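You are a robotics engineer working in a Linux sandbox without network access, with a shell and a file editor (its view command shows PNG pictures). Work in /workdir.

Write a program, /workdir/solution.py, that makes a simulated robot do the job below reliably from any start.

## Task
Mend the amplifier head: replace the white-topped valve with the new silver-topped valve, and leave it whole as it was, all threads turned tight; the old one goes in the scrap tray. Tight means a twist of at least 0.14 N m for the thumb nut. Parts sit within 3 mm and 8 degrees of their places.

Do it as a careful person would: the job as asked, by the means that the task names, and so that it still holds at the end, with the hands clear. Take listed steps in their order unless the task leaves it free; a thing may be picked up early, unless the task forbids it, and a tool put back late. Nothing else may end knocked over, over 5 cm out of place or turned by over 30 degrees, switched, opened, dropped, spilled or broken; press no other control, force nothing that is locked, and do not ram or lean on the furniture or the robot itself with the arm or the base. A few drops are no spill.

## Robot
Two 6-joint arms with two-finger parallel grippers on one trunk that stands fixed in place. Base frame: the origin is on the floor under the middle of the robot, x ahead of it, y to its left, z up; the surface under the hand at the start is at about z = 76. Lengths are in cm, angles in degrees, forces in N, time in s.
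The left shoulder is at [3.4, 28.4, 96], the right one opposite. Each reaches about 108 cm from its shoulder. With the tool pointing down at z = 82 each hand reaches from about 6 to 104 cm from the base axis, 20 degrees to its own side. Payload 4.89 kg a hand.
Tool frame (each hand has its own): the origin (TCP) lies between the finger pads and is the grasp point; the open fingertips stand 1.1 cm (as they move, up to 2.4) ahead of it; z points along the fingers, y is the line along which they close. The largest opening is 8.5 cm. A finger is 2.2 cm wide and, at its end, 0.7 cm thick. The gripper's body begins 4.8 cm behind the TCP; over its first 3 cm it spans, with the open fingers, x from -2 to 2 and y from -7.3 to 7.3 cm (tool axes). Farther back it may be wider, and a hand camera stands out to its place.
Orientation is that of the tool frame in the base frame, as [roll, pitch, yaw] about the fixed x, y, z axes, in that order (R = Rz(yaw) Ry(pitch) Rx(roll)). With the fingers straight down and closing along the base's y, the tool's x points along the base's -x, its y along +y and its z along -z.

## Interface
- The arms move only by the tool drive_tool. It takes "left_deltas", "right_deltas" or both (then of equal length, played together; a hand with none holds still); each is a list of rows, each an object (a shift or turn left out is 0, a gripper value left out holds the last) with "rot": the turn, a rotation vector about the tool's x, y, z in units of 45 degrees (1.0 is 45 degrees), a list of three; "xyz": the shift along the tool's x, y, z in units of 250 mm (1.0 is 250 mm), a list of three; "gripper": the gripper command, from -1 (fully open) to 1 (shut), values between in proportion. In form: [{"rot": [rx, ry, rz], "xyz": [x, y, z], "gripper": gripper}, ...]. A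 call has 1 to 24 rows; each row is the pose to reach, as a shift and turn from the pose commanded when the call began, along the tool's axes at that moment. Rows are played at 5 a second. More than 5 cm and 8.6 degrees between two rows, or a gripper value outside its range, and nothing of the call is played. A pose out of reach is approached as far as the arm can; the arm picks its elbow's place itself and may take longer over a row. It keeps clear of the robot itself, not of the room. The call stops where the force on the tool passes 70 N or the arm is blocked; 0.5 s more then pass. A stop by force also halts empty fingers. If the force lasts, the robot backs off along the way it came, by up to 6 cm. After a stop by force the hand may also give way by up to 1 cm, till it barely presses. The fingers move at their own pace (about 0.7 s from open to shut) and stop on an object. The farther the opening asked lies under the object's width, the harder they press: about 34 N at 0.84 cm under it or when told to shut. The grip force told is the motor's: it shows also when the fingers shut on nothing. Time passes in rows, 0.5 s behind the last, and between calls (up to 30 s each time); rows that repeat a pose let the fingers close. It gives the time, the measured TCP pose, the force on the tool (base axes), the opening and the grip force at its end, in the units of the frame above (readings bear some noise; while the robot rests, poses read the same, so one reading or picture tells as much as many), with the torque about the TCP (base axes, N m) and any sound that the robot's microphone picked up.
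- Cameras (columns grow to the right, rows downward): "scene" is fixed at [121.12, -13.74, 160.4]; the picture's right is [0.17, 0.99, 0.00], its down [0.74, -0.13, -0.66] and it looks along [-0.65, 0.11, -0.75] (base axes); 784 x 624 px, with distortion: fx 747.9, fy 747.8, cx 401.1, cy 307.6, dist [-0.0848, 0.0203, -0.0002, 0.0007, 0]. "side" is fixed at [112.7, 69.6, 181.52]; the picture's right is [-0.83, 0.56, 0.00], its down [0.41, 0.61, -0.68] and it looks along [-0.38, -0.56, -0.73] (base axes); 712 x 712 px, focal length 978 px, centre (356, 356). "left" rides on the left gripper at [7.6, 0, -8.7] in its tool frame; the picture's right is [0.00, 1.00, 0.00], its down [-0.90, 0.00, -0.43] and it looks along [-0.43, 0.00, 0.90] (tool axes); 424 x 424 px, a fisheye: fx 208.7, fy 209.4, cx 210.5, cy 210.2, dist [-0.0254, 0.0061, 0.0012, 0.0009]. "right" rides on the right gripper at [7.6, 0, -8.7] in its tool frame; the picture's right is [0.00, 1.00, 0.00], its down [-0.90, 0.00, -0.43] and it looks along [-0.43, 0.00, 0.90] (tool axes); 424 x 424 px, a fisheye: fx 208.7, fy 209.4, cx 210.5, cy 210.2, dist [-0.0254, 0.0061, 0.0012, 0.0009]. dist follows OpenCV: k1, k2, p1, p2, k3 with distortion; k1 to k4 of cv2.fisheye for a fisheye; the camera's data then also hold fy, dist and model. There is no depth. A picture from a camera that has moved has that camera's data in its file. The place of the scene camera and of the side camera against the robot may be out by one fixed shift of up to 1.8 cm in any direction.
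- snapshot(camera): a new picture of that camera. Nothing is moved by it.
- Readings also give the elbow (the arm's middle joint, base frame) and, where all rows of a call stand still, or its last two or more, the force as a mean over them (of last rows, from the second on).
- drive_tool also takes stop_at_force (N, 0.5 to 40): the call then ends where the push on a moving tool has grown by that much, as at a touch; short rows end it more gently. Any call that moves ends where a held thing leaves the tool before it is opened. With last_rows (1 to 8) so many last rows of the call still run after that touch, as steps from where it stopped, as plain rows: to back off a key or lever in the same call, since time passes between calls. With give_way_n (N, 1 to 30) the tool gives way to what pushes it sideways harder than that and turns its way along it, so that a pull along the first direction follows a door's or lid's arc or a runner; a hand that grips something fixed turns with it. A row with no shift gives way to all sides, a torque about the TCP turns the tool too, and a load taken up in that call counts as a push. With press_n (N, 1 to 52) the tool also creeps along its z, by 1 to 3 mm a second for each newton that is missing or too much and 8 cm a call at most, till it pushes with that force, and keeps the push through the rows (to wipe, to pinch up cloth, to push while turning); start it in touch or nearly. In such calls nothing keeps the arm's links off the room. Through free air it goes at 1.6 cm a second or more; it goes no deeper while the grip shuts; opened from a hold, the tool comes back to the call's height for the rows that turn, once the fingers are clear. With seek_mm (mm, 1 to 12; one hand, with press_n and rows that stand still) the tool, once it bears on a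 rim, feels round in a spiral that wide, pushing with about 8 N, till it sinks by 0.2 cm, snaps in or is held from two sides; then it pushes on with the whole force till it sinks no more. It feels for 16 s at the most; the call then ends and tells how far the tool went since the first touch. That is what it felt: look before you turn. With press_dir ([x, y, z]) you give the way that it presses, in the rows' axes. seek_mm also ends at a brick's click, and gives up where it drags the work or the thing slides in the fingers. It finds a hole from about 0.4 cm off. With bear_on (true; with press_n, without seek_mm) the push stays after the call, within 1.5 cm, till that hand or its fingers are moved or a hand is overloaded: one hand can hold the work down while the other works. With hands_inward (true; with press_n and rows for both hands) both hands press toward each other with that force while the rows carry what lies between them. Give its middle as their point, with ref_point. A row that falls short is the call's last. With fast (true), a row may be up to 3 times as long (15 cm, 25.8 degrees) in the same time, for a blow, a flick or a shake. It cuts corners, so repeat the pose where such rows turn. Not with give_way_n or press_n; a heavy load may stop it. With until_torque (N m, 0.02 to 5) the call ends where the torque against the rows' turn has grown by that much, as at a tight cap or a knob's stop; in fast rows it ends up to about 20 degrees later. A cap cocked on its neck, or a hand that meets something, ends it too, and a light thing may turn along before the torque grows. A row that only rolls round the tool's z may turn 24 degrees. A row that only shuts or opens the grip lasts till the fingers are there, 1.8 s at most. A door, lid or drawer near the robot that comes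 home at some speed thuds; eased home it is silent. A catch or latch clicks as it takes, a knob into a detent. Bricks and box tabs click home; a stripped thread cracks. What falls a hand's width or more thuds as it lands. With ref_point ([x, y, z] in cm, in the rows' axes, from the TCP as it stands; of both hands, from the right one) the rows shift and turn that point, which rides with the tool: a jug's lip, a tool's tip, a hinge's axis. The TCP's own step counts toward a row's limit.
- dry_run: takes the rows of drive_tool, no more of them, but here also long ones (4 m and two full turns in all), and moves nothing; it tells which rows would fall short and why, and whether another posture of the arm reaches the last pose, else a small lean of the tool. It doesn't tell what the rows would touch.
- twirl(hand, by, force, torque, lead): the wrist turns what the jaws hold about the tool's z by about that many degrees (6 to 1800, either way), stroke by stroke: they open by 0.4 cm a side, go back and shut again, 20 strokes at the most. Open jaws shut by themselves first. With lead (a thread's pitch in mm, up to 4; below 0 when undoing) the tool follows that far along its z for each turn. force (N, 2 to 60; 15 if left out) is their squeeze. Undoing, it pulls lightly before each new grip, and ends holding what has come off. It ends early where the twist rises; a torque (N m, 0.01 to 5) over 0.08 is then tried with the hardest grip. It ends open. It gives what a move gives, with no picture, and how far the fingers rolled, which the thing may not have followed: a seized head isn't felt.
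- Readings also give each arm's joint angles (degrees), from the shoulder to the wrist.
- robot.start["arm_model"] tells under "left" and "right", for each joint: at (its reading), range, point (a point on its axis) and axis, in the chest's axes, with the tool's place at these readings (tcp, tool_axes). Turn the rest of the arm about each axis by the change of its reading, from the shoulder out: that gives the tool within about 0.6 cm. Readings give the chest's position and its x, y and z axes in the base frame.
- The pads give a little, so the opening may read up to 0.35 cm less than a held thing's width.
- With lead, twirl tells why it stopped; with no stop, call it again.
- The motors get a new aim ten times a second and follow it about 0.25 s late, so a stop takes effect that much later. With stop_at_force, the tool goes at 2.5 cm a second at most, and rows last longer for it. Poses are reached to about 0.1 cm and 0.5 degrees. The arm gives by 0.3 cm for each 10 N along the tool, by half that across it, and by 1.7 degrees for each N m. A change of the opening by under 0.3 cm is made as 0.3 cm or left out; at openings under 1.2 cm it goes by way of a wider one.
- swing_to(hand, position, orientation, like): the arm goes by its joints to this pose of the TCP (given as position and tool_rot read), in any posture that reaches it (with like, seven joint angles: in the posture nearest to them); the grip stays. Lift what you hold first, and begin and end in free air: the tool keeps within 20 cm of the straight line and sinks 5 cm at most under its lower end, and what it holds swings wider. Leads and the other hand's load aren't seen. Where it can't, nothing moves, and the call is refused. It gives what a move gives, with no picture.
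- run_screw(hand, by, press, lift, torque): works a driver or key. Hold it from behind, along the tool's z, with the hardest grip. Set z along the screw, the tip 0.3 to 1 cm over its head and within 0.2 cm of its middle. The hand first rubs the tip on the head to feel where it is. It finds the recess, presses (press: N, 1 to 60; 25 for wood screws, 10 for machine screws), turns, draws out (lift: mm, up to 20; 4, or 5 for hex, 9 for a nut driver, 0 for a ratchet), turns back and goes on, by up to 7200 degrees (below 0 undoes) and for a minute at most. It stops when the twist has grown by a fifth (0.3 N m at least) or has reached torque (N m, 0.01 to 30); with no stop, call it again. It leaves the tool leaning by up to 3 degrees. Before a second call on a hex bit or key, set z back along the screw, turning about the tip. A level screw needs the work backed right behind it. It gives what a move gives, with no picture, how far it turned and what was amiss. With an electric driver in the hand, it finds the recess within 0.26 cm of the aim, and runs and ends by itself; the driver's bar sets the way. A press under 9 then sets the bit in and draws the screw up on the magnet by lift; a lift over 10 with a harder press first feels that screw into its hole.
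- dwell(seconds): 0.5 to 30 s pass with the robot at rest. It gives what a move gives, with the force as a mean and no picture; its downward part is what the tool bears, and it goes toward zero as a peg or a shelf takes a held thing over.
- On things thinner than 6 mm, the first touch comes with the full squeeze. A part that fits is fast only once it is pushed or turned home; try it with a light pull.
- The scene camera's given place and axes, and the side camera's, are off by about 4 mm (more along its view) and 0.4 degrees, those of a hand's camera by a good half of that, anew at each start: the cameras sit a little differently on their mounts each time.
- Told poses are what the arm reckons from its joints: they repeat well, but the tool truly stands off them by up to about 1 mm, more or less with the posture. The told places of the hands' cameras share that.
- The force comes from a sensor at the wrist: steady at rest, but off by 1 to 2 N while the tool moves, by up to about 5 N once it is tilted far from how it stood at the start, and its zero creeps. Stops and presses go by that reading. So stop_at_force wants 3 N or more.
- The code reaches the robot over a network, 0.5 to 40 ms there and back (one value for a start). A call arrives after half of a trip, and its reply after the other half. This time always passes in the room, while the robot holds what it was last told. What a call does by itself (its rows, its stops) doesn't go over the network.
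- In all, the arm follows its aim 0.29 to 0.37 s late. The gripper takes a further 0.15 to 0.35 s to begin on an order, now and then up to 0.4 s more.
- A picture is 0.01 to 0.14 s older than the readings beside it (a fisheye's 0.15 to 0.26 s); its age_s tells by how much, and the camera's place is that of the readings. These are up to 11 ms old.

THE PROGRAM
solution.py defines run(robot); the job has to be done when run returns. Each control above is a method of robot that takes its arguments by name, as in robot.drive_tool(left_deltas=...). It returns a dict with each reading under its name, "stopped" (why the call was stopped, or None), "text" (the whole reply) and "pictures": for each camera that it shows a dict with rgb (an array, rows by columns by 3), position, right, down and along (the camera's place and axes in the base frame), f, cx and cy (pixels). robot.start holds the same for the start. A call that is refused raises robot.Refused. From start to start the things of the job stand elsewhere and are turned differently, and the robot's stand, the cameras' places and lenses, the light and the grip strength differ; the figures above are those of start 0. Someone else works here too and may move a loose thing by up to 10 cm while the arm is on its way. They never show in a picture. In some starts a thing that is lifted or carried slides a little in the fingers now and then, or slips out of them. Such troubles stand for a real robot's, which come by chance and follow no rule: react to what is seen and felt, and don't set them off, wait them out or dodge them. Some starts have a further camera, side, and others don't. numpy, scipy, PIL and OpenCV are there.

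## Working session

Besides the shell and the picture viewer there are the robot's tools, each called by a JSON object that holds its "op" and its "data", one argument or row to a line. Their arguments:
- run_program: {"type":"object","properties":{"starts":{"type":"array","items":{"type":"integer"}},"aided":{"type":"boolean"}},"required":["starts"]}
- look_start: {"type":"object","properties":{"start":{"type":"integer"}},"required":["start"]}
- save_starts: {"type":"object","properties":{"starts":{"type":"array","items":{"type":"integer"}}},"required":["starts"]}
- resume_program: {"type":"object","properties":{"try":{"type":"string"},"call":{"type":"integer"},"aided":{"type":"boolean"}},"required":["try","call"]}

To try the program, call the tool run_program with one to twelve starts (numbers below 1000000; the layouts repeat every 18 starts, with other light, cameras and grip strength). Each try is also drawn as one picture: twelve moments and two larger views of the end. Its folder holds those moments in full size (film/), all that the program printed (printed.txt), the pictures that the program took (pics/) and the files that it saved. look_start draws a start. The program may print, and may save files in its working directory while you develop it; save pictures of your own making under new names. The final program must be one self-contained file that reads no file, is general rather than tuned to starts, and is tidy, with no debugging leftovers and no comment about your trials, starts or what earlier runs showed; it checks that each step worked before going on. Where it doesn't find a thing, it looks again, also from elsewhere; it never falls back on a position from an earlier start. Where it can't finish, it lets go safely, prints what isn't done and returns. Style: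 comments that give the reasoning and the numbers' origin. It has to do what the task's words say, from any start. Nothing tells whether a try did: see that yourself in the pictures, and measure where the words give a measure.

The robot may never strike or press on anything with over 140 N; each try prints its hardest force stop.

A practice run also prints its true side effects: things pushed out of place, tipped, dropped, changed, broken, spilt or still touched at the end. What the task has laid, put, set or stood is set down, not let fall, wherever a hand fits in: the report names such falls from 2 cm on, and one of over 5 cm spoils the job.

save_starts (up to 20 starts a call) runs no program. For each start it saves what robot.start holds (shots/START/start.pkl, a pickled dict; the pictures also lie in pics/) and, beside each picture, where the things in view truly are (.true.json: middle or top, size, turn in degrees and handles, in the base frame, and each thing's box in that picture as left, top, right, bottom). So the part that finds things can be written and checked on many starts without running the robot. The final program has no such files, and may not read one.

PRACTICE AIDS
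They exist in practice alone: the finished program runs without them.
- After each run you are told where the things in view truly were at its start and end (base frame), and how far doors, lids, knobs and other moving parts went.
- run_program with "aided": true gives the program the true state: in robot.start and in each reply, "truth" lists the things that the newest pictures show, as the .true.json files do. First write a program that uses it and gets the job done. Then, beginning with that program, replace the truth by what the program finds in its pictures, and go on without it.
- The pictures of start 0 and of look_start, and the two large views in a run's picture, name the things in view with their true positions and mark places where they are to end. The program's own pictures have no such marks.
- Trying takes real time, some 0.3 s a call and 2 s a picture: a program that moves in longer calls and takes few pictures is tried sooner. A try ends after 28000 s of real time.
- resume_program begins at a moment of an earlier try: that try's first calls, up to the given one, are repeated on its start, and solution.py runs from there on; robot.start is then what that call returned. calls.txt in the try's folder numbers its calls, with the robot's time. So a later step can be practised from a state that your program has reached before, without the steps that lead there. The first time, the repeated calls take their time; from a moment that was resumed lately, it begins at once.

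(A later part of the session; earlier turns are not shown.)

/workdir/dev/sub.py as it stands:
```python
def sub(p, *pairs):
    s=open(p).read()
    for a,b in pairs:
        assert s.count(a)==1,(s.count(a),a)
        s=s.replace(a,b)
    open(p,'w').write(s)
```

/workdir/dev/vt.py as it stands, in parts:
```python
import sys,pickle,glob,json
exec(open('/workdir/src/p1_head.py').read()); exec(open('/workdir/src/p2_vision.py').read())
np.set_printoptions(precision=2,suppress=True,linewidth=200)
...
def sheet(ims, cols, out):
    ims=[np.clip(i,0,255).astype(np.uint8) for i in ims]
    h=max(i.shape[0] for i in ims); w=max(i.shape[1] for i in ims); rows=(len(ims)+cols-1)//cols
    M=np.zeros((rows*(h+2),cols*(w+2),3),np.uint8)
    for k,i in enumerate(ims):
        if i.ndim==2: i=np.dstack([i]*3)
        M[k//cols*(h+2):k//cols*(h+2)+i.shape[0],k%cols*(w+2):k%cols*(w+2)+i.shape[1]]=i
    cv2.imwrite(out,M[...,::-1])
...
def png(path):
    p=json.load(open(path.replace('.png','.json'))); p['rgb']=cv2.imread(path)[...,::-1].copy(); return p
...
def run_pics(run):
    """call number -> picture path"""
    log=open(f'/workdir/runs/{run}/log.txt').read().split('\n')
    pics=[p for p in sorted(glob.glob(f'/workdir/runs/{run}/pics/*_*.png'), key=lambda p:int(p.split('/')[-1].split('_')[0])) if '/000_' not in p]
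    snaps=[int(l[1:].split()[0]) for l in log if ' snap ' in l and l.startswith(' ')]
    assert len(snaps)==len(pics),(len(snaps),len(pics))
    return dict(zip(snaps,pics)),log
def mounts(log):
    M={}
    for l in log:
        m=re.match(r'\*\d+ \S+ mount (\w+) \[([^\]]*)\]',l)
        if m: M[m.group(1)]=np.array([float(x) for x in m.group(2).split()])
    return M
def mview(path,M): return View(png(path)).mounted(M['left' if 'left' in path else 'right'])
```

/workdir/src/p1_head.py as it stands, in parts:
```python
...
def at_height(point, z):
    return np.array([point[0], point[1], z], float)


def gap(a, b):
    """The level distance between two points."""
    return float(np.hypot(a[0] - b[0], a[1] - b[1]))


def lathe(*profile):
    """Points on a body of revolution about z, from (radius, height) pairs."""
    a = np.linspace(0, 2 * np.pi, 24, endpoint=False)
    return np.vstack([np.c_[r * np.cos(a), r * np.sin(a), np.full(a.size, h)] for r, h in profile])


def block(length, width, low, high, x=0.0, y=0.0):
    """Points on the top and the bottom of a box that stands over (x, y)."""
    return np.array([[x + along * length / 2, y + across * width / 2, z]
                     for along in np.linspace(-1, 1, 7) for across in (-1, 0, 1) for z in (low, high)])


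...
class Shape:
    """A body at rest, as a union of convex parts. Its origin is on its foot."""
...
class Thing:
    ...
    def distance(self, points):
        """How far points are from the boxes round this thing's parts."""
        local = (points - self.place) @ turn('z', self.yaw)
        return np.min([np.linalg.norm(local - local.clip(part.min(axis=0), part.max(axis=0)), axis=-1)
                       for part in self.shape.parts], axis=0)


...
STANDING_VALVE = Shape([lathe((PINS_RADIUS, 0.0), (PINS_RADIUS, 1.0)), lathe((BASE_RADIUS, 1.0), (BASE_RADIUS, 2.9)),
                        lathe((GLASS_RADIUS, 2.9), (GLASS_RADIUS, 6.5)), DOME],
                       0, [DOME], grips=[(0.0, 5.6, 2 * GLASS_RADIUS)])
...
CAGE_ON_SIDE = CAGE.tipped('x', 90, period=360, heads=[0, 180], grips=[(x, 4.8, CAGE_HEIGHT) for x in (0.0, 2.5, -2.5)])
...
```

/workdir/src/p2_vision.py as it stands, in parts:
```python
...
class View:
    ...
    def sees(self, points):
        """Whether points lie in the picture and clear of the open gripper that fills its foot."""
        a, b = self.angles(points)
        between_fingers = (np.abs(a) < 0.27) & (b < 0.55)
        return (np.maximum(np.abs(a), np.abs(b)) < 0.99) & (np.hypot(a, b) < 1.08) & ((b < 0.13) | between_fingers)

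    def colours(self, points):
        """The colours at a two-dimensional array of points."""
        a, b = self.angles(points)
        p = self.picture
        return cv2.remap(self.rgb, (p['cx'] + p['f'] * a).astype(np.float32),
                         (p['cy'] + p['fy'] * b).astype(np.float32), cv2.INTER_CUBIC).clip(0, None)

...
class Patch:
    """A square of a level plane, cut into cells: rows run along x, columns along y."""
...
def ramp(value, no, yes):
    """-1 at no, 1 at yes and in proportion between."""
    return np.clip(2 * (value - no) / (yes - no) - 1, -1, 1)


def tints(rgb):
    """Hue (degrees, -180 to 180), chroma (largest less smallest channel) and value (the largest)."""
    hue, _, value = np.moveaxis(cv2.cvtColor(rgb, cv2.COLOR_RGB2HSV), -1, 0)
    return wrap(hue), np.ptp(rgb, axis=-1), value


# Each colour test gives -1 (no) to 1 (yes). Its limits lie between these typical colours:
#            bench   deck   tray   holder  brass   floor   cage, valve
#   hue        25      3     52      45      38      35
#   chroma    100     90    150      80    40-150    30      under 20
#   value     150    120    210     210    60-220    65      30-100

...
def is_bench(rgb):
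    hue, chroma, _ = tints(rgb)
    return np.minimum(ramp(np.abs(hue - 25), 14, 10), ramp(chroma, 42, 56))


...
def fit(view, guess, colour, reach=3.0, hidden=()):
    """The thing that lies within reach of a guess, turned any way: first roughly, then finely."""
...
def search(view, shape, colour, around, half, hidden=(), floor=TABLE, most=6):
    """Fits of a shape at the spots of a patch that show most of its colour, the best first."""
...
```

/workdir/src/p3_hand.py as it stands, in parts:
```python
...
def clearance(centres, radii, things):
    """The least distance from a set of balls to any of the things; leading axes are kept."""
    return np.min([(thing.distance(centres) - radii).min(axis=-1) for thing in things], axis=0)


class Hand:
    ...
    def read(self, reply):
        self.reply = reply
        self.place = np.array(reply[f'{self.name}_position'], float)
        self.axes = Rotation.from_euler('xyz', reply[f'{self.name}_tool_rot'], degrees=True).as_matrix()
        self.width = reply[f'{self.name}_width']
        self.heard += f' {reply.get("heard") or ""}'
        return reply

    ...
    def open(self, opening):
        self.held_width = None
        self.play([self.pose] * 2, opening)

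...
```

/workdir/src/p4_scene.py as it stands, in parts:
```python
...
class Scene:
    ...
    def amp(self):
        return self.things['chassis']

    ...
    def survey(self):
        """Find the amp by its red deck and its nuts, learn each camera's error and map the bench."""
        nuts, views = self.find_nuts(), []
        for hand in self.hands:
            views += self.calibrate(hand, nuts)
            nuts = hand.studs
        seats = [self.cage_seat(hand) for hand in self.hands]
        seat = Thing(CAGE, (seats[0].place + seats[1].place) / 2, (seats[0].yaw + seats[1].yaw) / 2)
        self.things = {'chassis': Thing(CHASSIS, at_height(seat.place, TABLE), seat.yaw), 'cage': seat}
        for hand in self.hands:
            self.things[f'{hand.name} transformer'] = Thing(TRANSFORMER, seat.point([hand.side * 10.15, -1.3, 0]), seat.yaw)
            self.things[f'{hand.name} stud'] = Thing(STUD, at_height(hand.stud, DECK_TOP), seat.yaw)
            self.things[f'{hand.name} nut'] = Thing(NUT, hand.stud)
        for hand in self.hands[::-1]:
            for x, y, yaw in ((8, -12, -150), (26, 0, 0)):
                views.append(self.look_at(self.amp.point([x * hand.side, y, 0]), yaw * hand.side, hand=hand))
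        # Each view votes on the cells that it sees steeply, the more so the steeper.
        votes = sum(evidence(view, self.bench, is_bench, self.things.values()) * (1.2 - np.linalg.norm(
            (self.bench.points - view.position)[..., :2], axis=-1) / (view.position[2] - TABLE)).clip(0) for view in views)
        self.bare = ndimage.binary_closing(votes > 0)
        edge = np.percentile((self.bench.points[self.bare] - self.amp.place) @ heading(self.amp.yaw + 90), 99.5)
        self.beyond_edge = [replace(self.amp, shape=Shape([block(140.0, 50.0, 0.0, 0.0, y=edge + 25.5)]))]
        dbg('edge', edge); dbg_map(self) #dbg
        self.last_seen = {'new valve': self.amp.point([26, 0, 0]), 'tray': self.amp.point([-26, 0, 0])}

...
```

```bash
cd /workdir; grep '^[*!+]' runs/025_start7/log.txt | grep -v "whiteness\|fingers rolled" | sed -n '/STEP push/,$p' | cut -c1-250 | head -60; grep -A3 "LOST" runs/025_start7/log.txt | cut -c1-250 | head; grep -B4 "LOST" runs/025_start7/log.txt | cut -c1-250
```

```text
*230 [501] STEP push the new valve home
*234 [510] take new valve [53.43 23.18 76.  ] 247.65 -> [53.55 23.2  76.  ] 248.12 0.74 left -112.35 45.00
*234 [510]   truth new valve [53.55 23.2  76.  ] 248.12 (([53.4 23.  77.5] 172.00 92))
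+239 [518]    held grasp silver-t [-0.15 -0.27 -0.1 ] w=2.75 yaw 169 tilt 92 hand -112 45
*239 [518] carry new valve left [52.68 21.03 78.69] -> [60.92 19.01 82.34] -112.35 -45.00 lowest max 80.32 14
+243 [524]    held carried silver-t [-0.6 -1.6 -0.1] w=2.75 yaw 84 tilt 16 hand -112 -45
*245 [530] set down [ 0.04 -0.01  0.17]
*252 [538] find new valve ((LYING_VALVE [74.38 15.96 76.  ] 82.92 0.69) (STANDING_VALVE [71.5  15.32 76.  ] 0.00 0.70) (STANDING_VALVE [72.28 18.75 76.  ] 0.00 0.54) (LYING_VALVE [64.72 12.29 86.1 ] 338.56 0.45))
*260 [558] confirm LYING_VALVE (([74.68 15.92 76.  ] 78.45 0.74) ([74.43 15.91 76.  ] 82.15 0.75))
*260 [558] confirm STANDING_VALVE (([74.57 13.57 76.  ] 0.00 0.70) ([74.15 15.31 76.  ] 0.00 0.73))
*260 [558]   truth new valve [74.56 15.92 76.  ] 80.30 (([74.6 15.9 77.6] 159.00 92))
*264 [569] take new valve [74.56 15.92 76.  ] 80.30 -> [74.46 15.69 76.  ] 82.05 0.79 left 80.30 45.00
*264 [569]   truth new valve [74.46 15.69 76.  ] 82.05 (([74.6 15.9 77.6] 159.00 92))
+269 [576]    held grasp silver-t [ 0.14  0.23 -0.1 ] w=2.75 yaw 160 tilt 93 hand 82 45
*269 [576] carry new valve left [74.78 18.01 78.69] -> [73.16 17.2  82.34] -39.70 -45.00 lowest max 80.07 23
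+273 [584]    held carried silver-t [ 0.1  -0.1   0.27] w=2.75 yaw 128 tilt 3 hand -40 -45
*275 [590] set down [ 0.01  0.03 -0.25]
*282 [601] find new valve ((STANDING_VALVE [73.88 16.57 76.  ] 0.00 0.78) (LYING_VALVE [66.  11.7 86.1] 192.07 0.51) (LYING_VALVE [82.07 10.64 84.  ] 300.74 0.49))
*290 [624] confirm LYING_VALVE (([74.3  15.65 76.  ] 309.61 0.37) ([74.26 17.29 76.  ] 243.78 0.37))
*290 [624] confirm STANDING_VALVE (([73.9 16.6 76. ] 0.00 0.80) ([73.81 16.46 76.  ] 0.00 0.81))
*290 [624]   truth new valve [73.85 16.53 76.  ] 0.00 (([73.9 16.5 80. ] 128.00 0))
*293 [630] take new valve [73.85 16.53 76.  ] 0.00 -> [73.95 16.55 76.  ] 0.00 0.78 left 0.00 0
*293 [630]   truth new valve [73.95 16.55 76.  ] 0.00 (([73.9 16.5 80. ] 128.00 0))
+298 [637]    held grasp silver-t [-0.05 -0.05  0.  ] w=2.82 yaw 128 tilt 1 hand 0 0
*298 [637] carry new valve left [73.95 16.55 83.21] -> [63.45 -2.24 87.41] -90.00 0.00 lowest max 82.20 33
+303 [648]    held carried silver-t [ 0.05 -0.06  0.  ] w=2.82 yaw 38 tilt 1 hand -90 0
*305 [652] valve touch [0.03 0.08 0.31]
!306 [655] l 10x [63.48 -2.16 87.72] -90 0 err [ 0.07  0.03 -0.3 ] o=None w=2.82 gf=38.1 f=[-1.7, 5.7, 28.1] m=-0.03 press_n=29 heard=snap 
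*306 [655] valve pushed [0.1  0.11 0.01] snap
*311 [660]   truth new valve [63.45 -2.24 80.2 ] 90.00 (([63.5  2.2 84.2] -90.00 0) ([63.5 -2.2 84.2] 38.00 0))
*311 [660] STEP put the cage on
*315 [667] take cage [78.5  6.  76. ] 29.95 -> [78.51  5.89 76.  ] 29.91 0.78 left 29.95 0
*315 [667]   truth cage [78.51  5.89 76.  ] 29.91 (([78.6  5.9 80. ] -150.00 0))
+320 [675]    held grasp valve ca [ 0.09 -0.09  0.  ] w=5.57 yaw -150 tilt 0 hand 30 0
*320 [675] carry cage left [78.51  5.89 83.5 ] -> [63.45 -0.04 88.5 ] 90.00 0.00 lowest max 91.20 13
!323 [681] l 12x [63.45 -0.04 98.7 ] 90 0 err [ 0.05 -0.04 -0.06] o=None w=0.51 gf=1.7 f=[1.1, 0.4, -0.1] m=0.01  heard=pop stopped in row 12 (left hand)=the held thing left the tool; the commanded pose is now the measured one stopped in row 12 (left
*323 [681] LOST left [63.5  -0.08 98.64] 0.51
*325 [684]   all ((valve ca [46.3  2.2 78.8] -86.00 90) (silver-t [63.5  2.2 84.2] -90.00 0) (silver-t [63.5 -2.2 84.3] 52.00 0) (thumb nu [65.1 10.5 86.7] 8.00 0) (thumb nu [ 64.7 -10.2  85.7] -157.00 0) (white-to [ 69.2 -29.2  78. ] -174.00 92))
*325 [684] again cage it has slipped out of the fingers
*333 [698] find cage ()
*337 [712] find cage ()
*341 [725] find cage ()
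*346 [742] find cage ()
*350 [756] find cage ()
*354 [769] find cage ()
*358 [788] find cage ()
*363 [806] find cage ()
*366 [819] find cage ()
*370 [834] find cage ()
*370 [834] Traceback (most recent call last):
*372 [842] END real 769.24
*323 [681] LOST left [63.5  -0.08 98.64] 0.51
 325 [684] snap scene
*325 [684]   all ((valve ca [46.3  2.2 78.8] -86.00 90) (silver-t [63.5  2.2 84.2] -90.00 0) (silver-t [63.5 -2.2 84.3] 52.00 0) (thumb nu [65.1 10.5 86.7] 8.00 0) (thumb nu [ 64.7 -10.2  85.7] -157.00 0) (white-to [ 69.2 -29.2  78. ] -174.00 92))
*325 [684] again cage it has slipped out of the fingers
*320 [675] carry cage left [78.51  5.89 83.5 ] -> [63.45 -0.04 88.5 ] 90.00 0.00 lowest max 91.20 13
 321 [677] l 4x [78.51  5.89 85.  ] 30 0 err [ 0.05 -0.01 -0.02] o=None w=5.6 gf=37.4 f=[0.3, 0.2, -2.0] m=-0.02   
 322 [678] l 3x [78.51  5.89 89.2 ] 30 0 err [ 0.07 -0.01 -0.01] o=None w=5.6 gf=38.2 f=[0.4, 0.7, -2.0] m=-0.01   
!323 [681] l 12x [63.45 -0.04 98.7 ] 90 0 err [ 0.05 -0.04 -0.06] o=None w=0.51 gf=1.7 f=[1.1, 0.4, -0.1] m=0.01  heard=pop stopped in row 12 (left hand)=the held thing left the tool; the commanded pose is now the measured one stopped in row 12 (left
*323 [681] LOST left [63.5  -0.08 98.64] 0.51
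```

View /workdir/runs/025_start7/map.png

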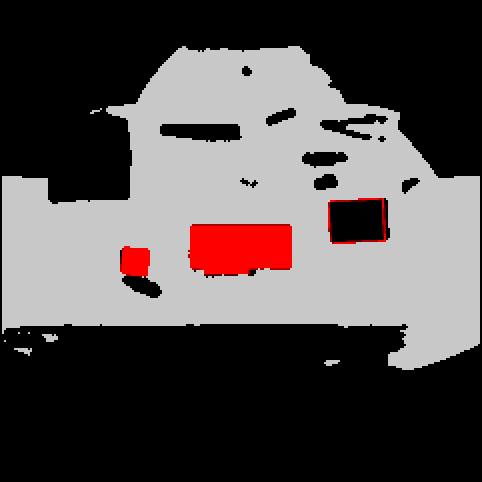

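```bash
cd /workdir; grep edge runs/025_start*/log.txt; cat > dev/x2.py <<'E'
exec(open('/workdir/dev/vt.py').read())
P,log=run_pics('025_start7'); M=mounts(log)
c=[c for c in P if c>326][:4]
ims=[png(P[k])['rgb'] for k in c]
B=Patch([70.,0,76],42,0.2)
V=[mview(P[k],M) for k in P if 5<k<75]
w=np.array([v.sees(B.points)*(1.2-np.linalg.norm((B.points-v.position)[...,:2],axis=-1)/(v.position[2]-76)).clip(0) for v in V])
C=np.array([v.colours(B.points) for v in V]); best=np.take_along_axis(C,w.argmax(0)[None,...,None],0)[0][::-1,::-1].copy()
h,ch,val=tints(best)
ims+=[best,ch*2,ch/(val+1)*255,(h-18-val/17)*10+128]
sheet(ims,4,'dev/m1.png')
E
python3 dev/x2.py
```

```text
runs/025_start0/log.txt:*54 [93] edge 27.02
runs/025_start11/log.txt:*54 [98] edge 29.97
runs/025_start7/log.txt:*54 [93] edge 28.00
```

View /workdir/dev/m1.png

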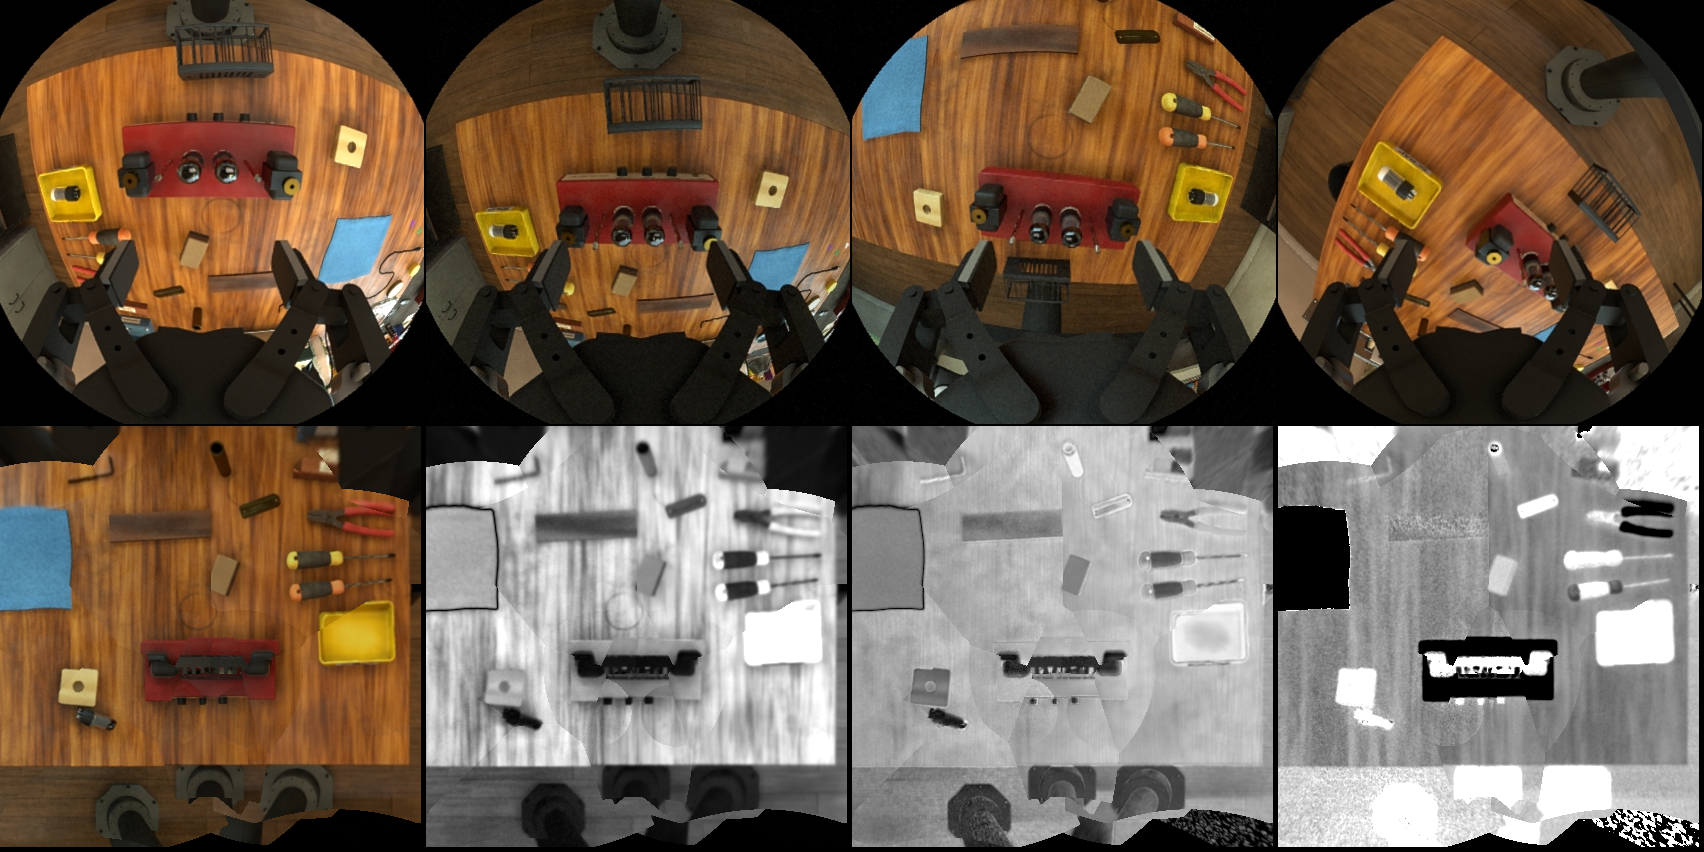

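```bash
cd /workdir; python3 - <<'E'
exec(open('dev/sub.py').read())
sub('src/p2_vision.py',("ramp(chroma, 42, 56))","ramp(chroma, 56, 70))"),
("""#            bench   deck   tray   holder  brass   floor   cage, valve
#   hue        25      3     52      45      38      35
#   chroma    100     90    150      80    40-150    30      under 20
#   value     150    120    210     210    60-220    65      30-100""",
"""#            bench   deck   tray   holder  brass   floor, cork   cage, valve
#   hue        25      3     52      45    32-45       30
#   chroma   70-120   90    150      80    40-150     30-55      under 20
#   value     130    120    210     210    60-220      70         30-100"""))
sub('src/p4_scene.py',("self.amp.yaw + 90), 99.5)","self.amp.yaw + 90), 99) + 0.7"),("y=edge + 25.5","y=edge + 25.0"))
sub('src/p3_hand.py',("    return np.min([(thing.distance(centres) - radii).min(axis=-1) for thing in things], axis=0)",
"    least = np.full(centres.shape[:-2], np.inf)\n    for thing in things:\n        least = np.minimum(least, (thing.distance(centres) - radii).min(axis=-1))\n    return least"))
E
cat > dev/x2.py <<'E'
exec(open('/workdir/dev/vt.py').read())
import os
P,log=run_pics('025_start7'); M=mounts(log)
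edge=[Thing(Shape([block(50,140,0,0)]),np.array([44.0-25,0,76.]))]
for k in [c for c in P if c>326][:4]:
    v=mview(P[k],M)
    for E in (edge,[]):
        t=fit(v,Thing(CAGE_ON_SIDE,np.array([46.,2,76])),is_grey,4,E); print(k,t.place,round(t.yaw),round(t.score,2),[(x.place[:2].round(),round(x.score,2)) for x in search(v,CAGE_ON_SIDE,is_grey,v.position,24,E)[:2]])
ims=[]
for k in [c for c in P if 5<c<45]:
    v=mview(P[k],M)
    for y,z in ((-10.15,85.15),(10.15,86.15)):
        c=np.array([64.8,y,z])
        if gap(v.position,c)<7:
            im=v.colours(Patch(c,4,0.025).points)[::-1,::-1]*2.2; im=np.ascontiguousarray(im)
            for q in range(0,321,40): cv2.circle(im,(q,160),2,(0,255,0),-1); cv2.circle(im,(160,q),2,(0,255,0),-1)
            ims.append(im)
sheet(ims,6,'dev/m1.png')
# dome bias
rows=[]
for run in sorted(os.listdir('runs')):
    if run[:3] not in ('014','015','025'): continue
    P,log=run_pics(run); M=mounts(log)
    for l in log:
        m=re.match(r'\*(\d+) \S+\s+truth new valve \[([^\]]*)\] 0.00 \(\(\[([^\]]*)\] \S+ 0\)\)',l)
        if m and int(m.group(1)) in P:
            c=np.array([float(x) for x in m.group(3).split()])
            if abs(c[2]-80)<0.1: rows.append((mview(P[int(m.group(1))],M),at_height(c,76)))
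for name,prof in dict(now=[(1.4,6.5),(1.4,7),(1.15,7.6),(.6,8)],a=[(1.4,7),(1.15,7.6),(.6,8)],b=[(1.35,7.2),(1.0,7.8),(.6,8)],c=[(1.4,6.8),(1.4,7.2),(1.15,7.8),(.6,8.1)]).items():
    sh=replace(STANDING_VALVE,face=[lathe(*prof)]); e=[]
    for v,c in rows:
        f=fit(v,Thing(sh,c),is_grey,1.5); u=(c-v.position)[:2]; u/=np.linalg.norm(u); d=(f.place-c)[:2]
        e.append([d@u,d[0]*u[1]-d[1]*u[0],f.score])
    e=np.array(e); print(name,len(e),e.mean(0),e.std(0),np.abs(e).max(0))
E
python3 dev/x2.py
```

```text
333 [46.46  2.38 76.  ] 95 0.36 [(array([53.,  3.]), 0.36), (array([61.,  8.]), 0.23)]
333 [46.48  2.38 76.  ] 95 0.3 [(array([46.,  2.]), 0.26), (array([61.,  8.]), 0.23)]
337 [46.27  2.19 76.  ] 94 0.45 [(array([53.,  3.]), 0.38), (array([62.,  7.]), 0.16)]
337 [46.27  2.18 76.  ] 94 0.39 [(array([62.,  7.]), 0.16), (array([62.,  5.]), 0.15)]
341 [46.36  2.36 76.  ] 96 0.27 [(array([56.,  1.]), 0.25), (array([94., 11.]), 0.19)]
341 [46.32  2.39 76.  ] 95 0.28 [(array([56.,  1.]), 0.21), (array([94., 11.]), 0.19)]
346 [46.51  2.18 76.  ] 94 0.35 [(array([47.,  2.]), 0.33), (array([62., -4.]), 0.19)]
346 [46.47  2.19 76.  ] 275 0.41 [(array([46.,  2.]), 0.37), (array([62., -4.]), 0.19)]
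now 44 [ 0.05 -0.01  0.77] [0.1  0.09 0.03] [0.33 0.17 0.82]
a 44 [ 0.02 -0.01  0.81] [0.1  0.09 0.03] [0.26 0.16 0.86]
b 44 [-0.03 -0.01  0.83] [0.1  0.1  0.02] [0.23 0.17 0.87]
c 44 [-0.04 -0.01  0.76] [0.1  0.09 0.03] [0.3  0.17 0.82]
```

View /workdir/dev/m1.png

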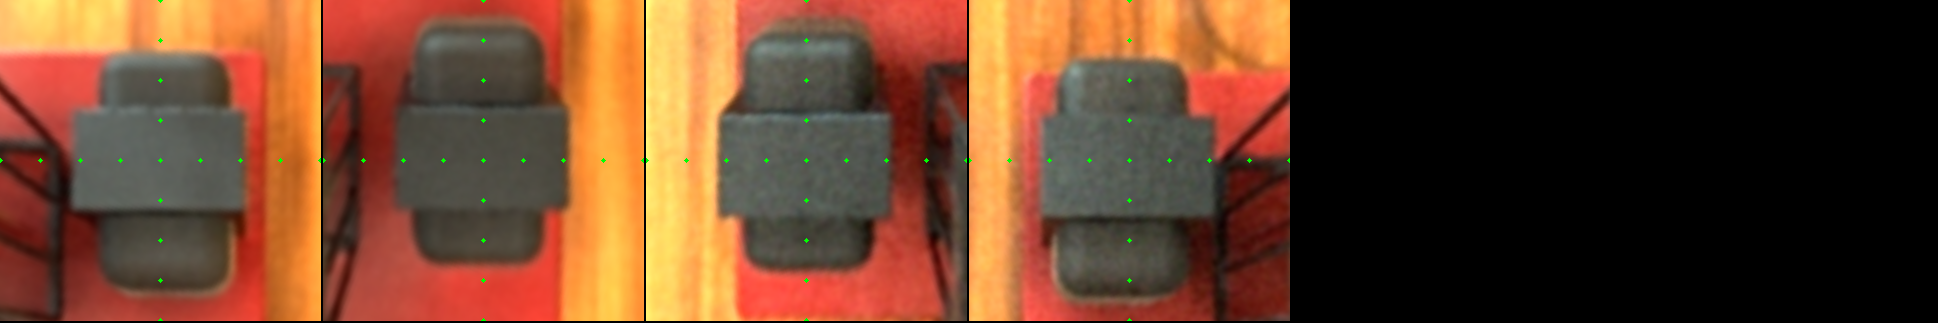

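```bash
cd /workdir; ls; wc -l src/*; cat src/p1_head.py
```

```text
__pycache__
dev
old1
pics
runs
shots
solution.py
src
start0
   57 src/dbg.py
  209 src/p1_head.py
  296 src/p2_vision.py
  256 src/p3_hand.py
  182 src/p4_scene.py
  231 src/p5_handling.py
  278 src/p6_job.py
 1509 total
"""Swap the amplifier head's white-topped valve for the new silver-topped one.

Order of work: both thumb nuts off, cage off, old valve into the scrap tray, new valve stood
upright and pushed home, cage on, both nuts on and tight.

Only the hand cameras are used. They err together with the tool they ride on, and the error of
their mounts is worked out at the start by looking at the nuts from several sides. Heights and
seats are settled by touch. Units: cm, degrees, N, N m; base frame unless noted.
"""
import contextlib
import copy
import itertools
from dataclasses import dataclass, replace
from functools import cache, cached_property

import cv2
import numpy as np
from scipy import ndimage, optimize
from scipy.spatial.transform import Rotation

TABLE = 76.0              # the bench top, as the task gives it

# The parts' measures (heights in the base frame, with the parts in their places).
DECK_TOP = TABLE + 5.0
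CAGE_LENGTH, CAGE_WIDTH, CAGE_HEIGHT = 13.4, 5.6, 8.0
CAGE_TOP = DECK_TOP + CAGE_HEIGHT
NUT_RADIUS, NUT_HEIGHT = 1.1, 1.1
NUT_TOP = CAGE_TOP + NUT_HEIGHT
STUD_TOP = TABLE + 14.2
STUD_OFFSET = 5.4         # studs and sockets lie on the amp's long axis, so far from its middle
SOCKET_OFFSET = 2.2
VALVE_LENGTH, GLASS_RADIUS, BASE_RADIUS, PINS_RADIUS = 8.0, 1.4, 1.6, 0.95
VALVE_TOP = TABLE + 12.2
TRAY_LENGTH, TRAY_WIDTH, TRAY_FLOOR = 14.0, 11.0, TABLE + 0.4
THREAD_PITCH_MM = 1.0

UP = np.array([0.0, 0.0, 1.0])


class Trouble(Exception):
    """A step could not be done."""


class Lost(Trouble):
    """A thing is not in the fingers, or not where it was seen."""


# ------------------------------------------------------------------------------------ geometry

def turn(axis, degrees):
    return Rotation.from_euler(axis, degrees, degrees=True).as_matrix()


def heading(degrees):
    """The level unit vector with this bearing."""
    return np.array([np.cos(np.radians(degrees)), np.sin(np.radians(degrees)), 0.0])


def bearing(vector):
    return float(np.degrees(np.arctan2(vector[1], vector[0])))


def wrap(degrees, period=360.0):
    return (degrees + period / 2) % period - period / 2


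def at_height(point, z):
    return np.array([point[0], point[1], z], float)


def gap(a, b):
    """The level distance between two points."""
    return float(np.hypot(a[0] - b[0], a[1] - b[1]))


def lathe(*profile):
    """Points on a body of revolution about z, from (radius, height) pairs."""
    a = np.linspace(0, 2 * np.pi, 24, endpoint=False)
    return np.vstack([np.c_[r * np.cos(a), r * np.sin(a), np.full(a.size, h)] for r, h in profile])


def block(length, width, low, high, x=0.0, y=0.0):
    """Points on the top and the bottom of a box that stands over (x, y)."""
    return np.array([[x + along * length / 2, y + across * width / 2, z]
                     for along in np.linspace(-1, 1, 7) for across in (-1, 0, 1) for z in (low, high)])


def foot_of(points):
    """The point under the middle of a body, level with its lowest."""
    return at_height((points.min(axis=0) + points.max(axis=0)) / 2, points[:, 2].min())


@dataclass(frozen=True, eq=False)
class Shape:
    """A body at rest, as a union of convex parts. Its origin is on its foot."""
    parts: list
    period: float = 180   # it looks the same after this turn about the vertical; 0 if round
    face: list = None     # the parts that show its colour, if not all do
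    holes: tuple = ()     # round holes in its top, which place it finely: middle and radius
    grips: tuple = ()     # where the pads take it, closing along y: x, z and its width there
    heads: tuple = ()     # if it is not upright: the bearings that a quarter turn may bring to the top

    def tipped(self, axis, degrees, **changes):
        """The same body, come to rest on another side."""
        rotation = turn(axis, degrees)
        foot = foot_of(np.vstack(self.parts) @ rotation.T)
        parts, face = ([part @ rotation.T - foot for part in group] for group in (self.parts, self.face or self.parts))
        return Shape(parts, **{'face': face, **changes})


@dataclass(frozen=True)
class Thing:
    shape: Shape
    place: np.ndarray
    yaw: float = 0.0
    score: float = 0.0    # how well its outline fitted the picture, at most 1

    def point(self, local):
        return self.place + np.asarray(local) @ turn('z', self.yaw).T

    def parts(self):
        return [self.point(part) for part in self.shape.parts]

    def face(self):
        return [self.point(part) for part in self.shape.face or self.shape.parts]

    @cached_property
    def points(self):
        return np.vstack(self.parts())

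    @cached_property
    def top(self):
        return self.points[:, 2].max()

    def distance(self, points):
        """How far points are from the boxes round this thing's parts."""
        local = (points - self.place) @ turn('z', self.yaw)
        return np.min([np.linalg.norm(local - local.clip(part.min(axis=0), part.max(axis=0)), axis=-1)
                       for part in self.shape.parts], axis=0)


@dataclass(frozen=True)
class Pose:
    """A pose of the tool. At yaw 0 and lean 0 it points down with its camera toward the robot.

    A lean tips it about the line along which the fingers close, the wrist going toward the yaw's
    heading. The yaw is not wrapped, so that it also tells which way round the wrist is wound.
    """
    place: np.ndarray
    yaw: float = 0.0
    lean: float = 0.0

    @property
    def axes(self):
        return turn('z', self.yaw) @ np.diag([-1.0, 1.0, -1.0]) @ turn('y', self.lean)

    def shifted(self, shift):
        return replace(self, place=self.place + shift)

    def at(self, z):
        return replace(self, place=at_height(self.place, z))

    def back(self, distance):
        """Drawn back along the fingers."""
        return self.shifted(-distance * self.axes[:, 2])

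    def toward(self, other, share):
        return Pose(*(a + (b - a) * share for a, b in
                      ((self.place, other.place), (self.yaw, other.yaw), (self.lean, other.lean))))


# --------------------------------------------------------------------------------------- shapes

# Seen from above, the glass mirrors the bench and only the dome shows the valve's own colour.
DOME = lathe((GLASS_RADIUS, 6.5), (GLASS_RADIUS, 7.0), (1.15, 7.6), (0.6, VALVE_LENGTH))
STANDING_VALVE = Shape([lathe((PINS_RADIUS, 0.0), (PINS_RADIUS, 1.0)), lathe((BASE_RADIUS, 1.0), (BASE_RADIUS, 2.9)),
                        lathe((GLASS_RADIUS, 2.9), (GLASS_RADIUS, 6.5)), DOME],
                       0, [DOME], grips=[(0.0, 5.6, 2 * GLASS_RADIUS)])
LYING_VALVE = STANDING_VALVE.tipped('y', 90, period=360, face=None, heads=[0], grips=[
    (x, 1.55, 2 * radius) for x, radius in ((1.2, GLASS_RADIUS), (0.3, GLASS_RADIUS), (2.2, GLASS_RADIUS), (-1.9, BASE_RADIUS))])

# A nut's sides mirror the bench, too. Its grip lets the fingertips end 0.2 cm over its foot.
NUT = Shape([lathe((0.0, 0.0), (NUT_RADIUS, 0.0), (NUT_RADIUS, NUT_HEIGHT))], 0, [lathe((NUT_RADIUS, NUT_HEIGHT))],
            holes=[((0.0, 0.0, NUT_HEIGHT), 0.27)], grips=[(0.0, 0.9, 2 * NUT_RADIUS)])
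NUT_ON_RIM = NUT.tipped('y', 90, face=None)

# Of the wire cage there show the lid, the corner posts and the frame round its open bottom.
CAGE_FRAME = [block(CAGE_LENGTH, CAGE_WIDTH, CAGE_HEIGHT - 1.4, CAGE_HEIGHT)]
for one in (-1, 1):
    CAGE_FRAME += [block(CAGE_LENGTH, 0.3, 0.0, 0.55, y=one * (CAGE_WIDTH - 0.3) / 2),
                   block(0.3, CAGE_WIDTH, 0.0, 0.55, x=one * (CAGE_LENGTH - 0.3) / 2)]
    CAGE_FRAME += [block(0.3, 0.3, 0.0, CAGE_HEIGHT, one * (CAGE_LENGTH - 0.3) / 2, other * (CAGE_WIDTH - 0.3) / 2)
                   for other in (-1, 1)]
CAGE = Shape([block(CAGE_LENGTH, CAGE_WIDTH, 0.0, CAGE_HEIGHT)], 180, CAGE_FRAME, grips=[(0.0, 6.3, CAGE_WIDTH)],
             holes=[((x, 0.0, CAGE_HEIGHT), 0.42) for x in (-STUD_OFFSET, STUD_OFFSET)])
# It is too long to be gripped endwise, so from its side or its back it is righted by way of its end.
CAGE_ON_END = CAGE.tipped('y', 90, period=360, heads=[0], grips=[(2.8, 10.0, CAGE_WIDTH)])
CAGE_ON_SIDE = CAGE.tipped('x', 90, period=360, heads=[0, 180], grips=[(x, 4.8, CAGE_HEIGHT) for x in (0.0, 2.5, -2.5)])
CAGE_ON_BACK = CAGE.tipped('x', 180, heads=[0, 180], grips=[(x, 7.0, CAGE_WIDTH) for x in (0.0, 2.5, -2.5)])

HOLDER = Shape([block(7.0, 7.0, 0.0, 2.0)], 90, grips=[(0.0, 1.2, 7.0)])
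TRAY = Shape([wall for one in (-1, 1) for wall in (block(TRAY_LENGTH, 0.3, 0.0, 2.8, y=one * (TRAY_WIDTH - 0.3) / 2),
                                                   block(0.3, TRAY_WIDTH, 0.0, 2.8, x=one * (TRAY_LENGTH - 0.3) / 2))],
             180, [block(TRAY_LENGTH, TRAY_WIDTH, 0.0, 2.8)])

# The amp's fixed parts, about the middle between its studs: x to the robot's left, y toward the robot.
CHASSIS = Shape([block(26.0, 11.0, 0.0, DECK_TOP - TABLE), block(12.0, 1.4, 1.5, 3.5, 4.0, 6.2)])   # with its knobs
TRANSFORMER = Shape([block(4.3, 6.0, 0.0, 5.1)])
STUD = Shape([block(0.6, 0.6, 0.0, STUD_TOP - DECK_TOP)])
```

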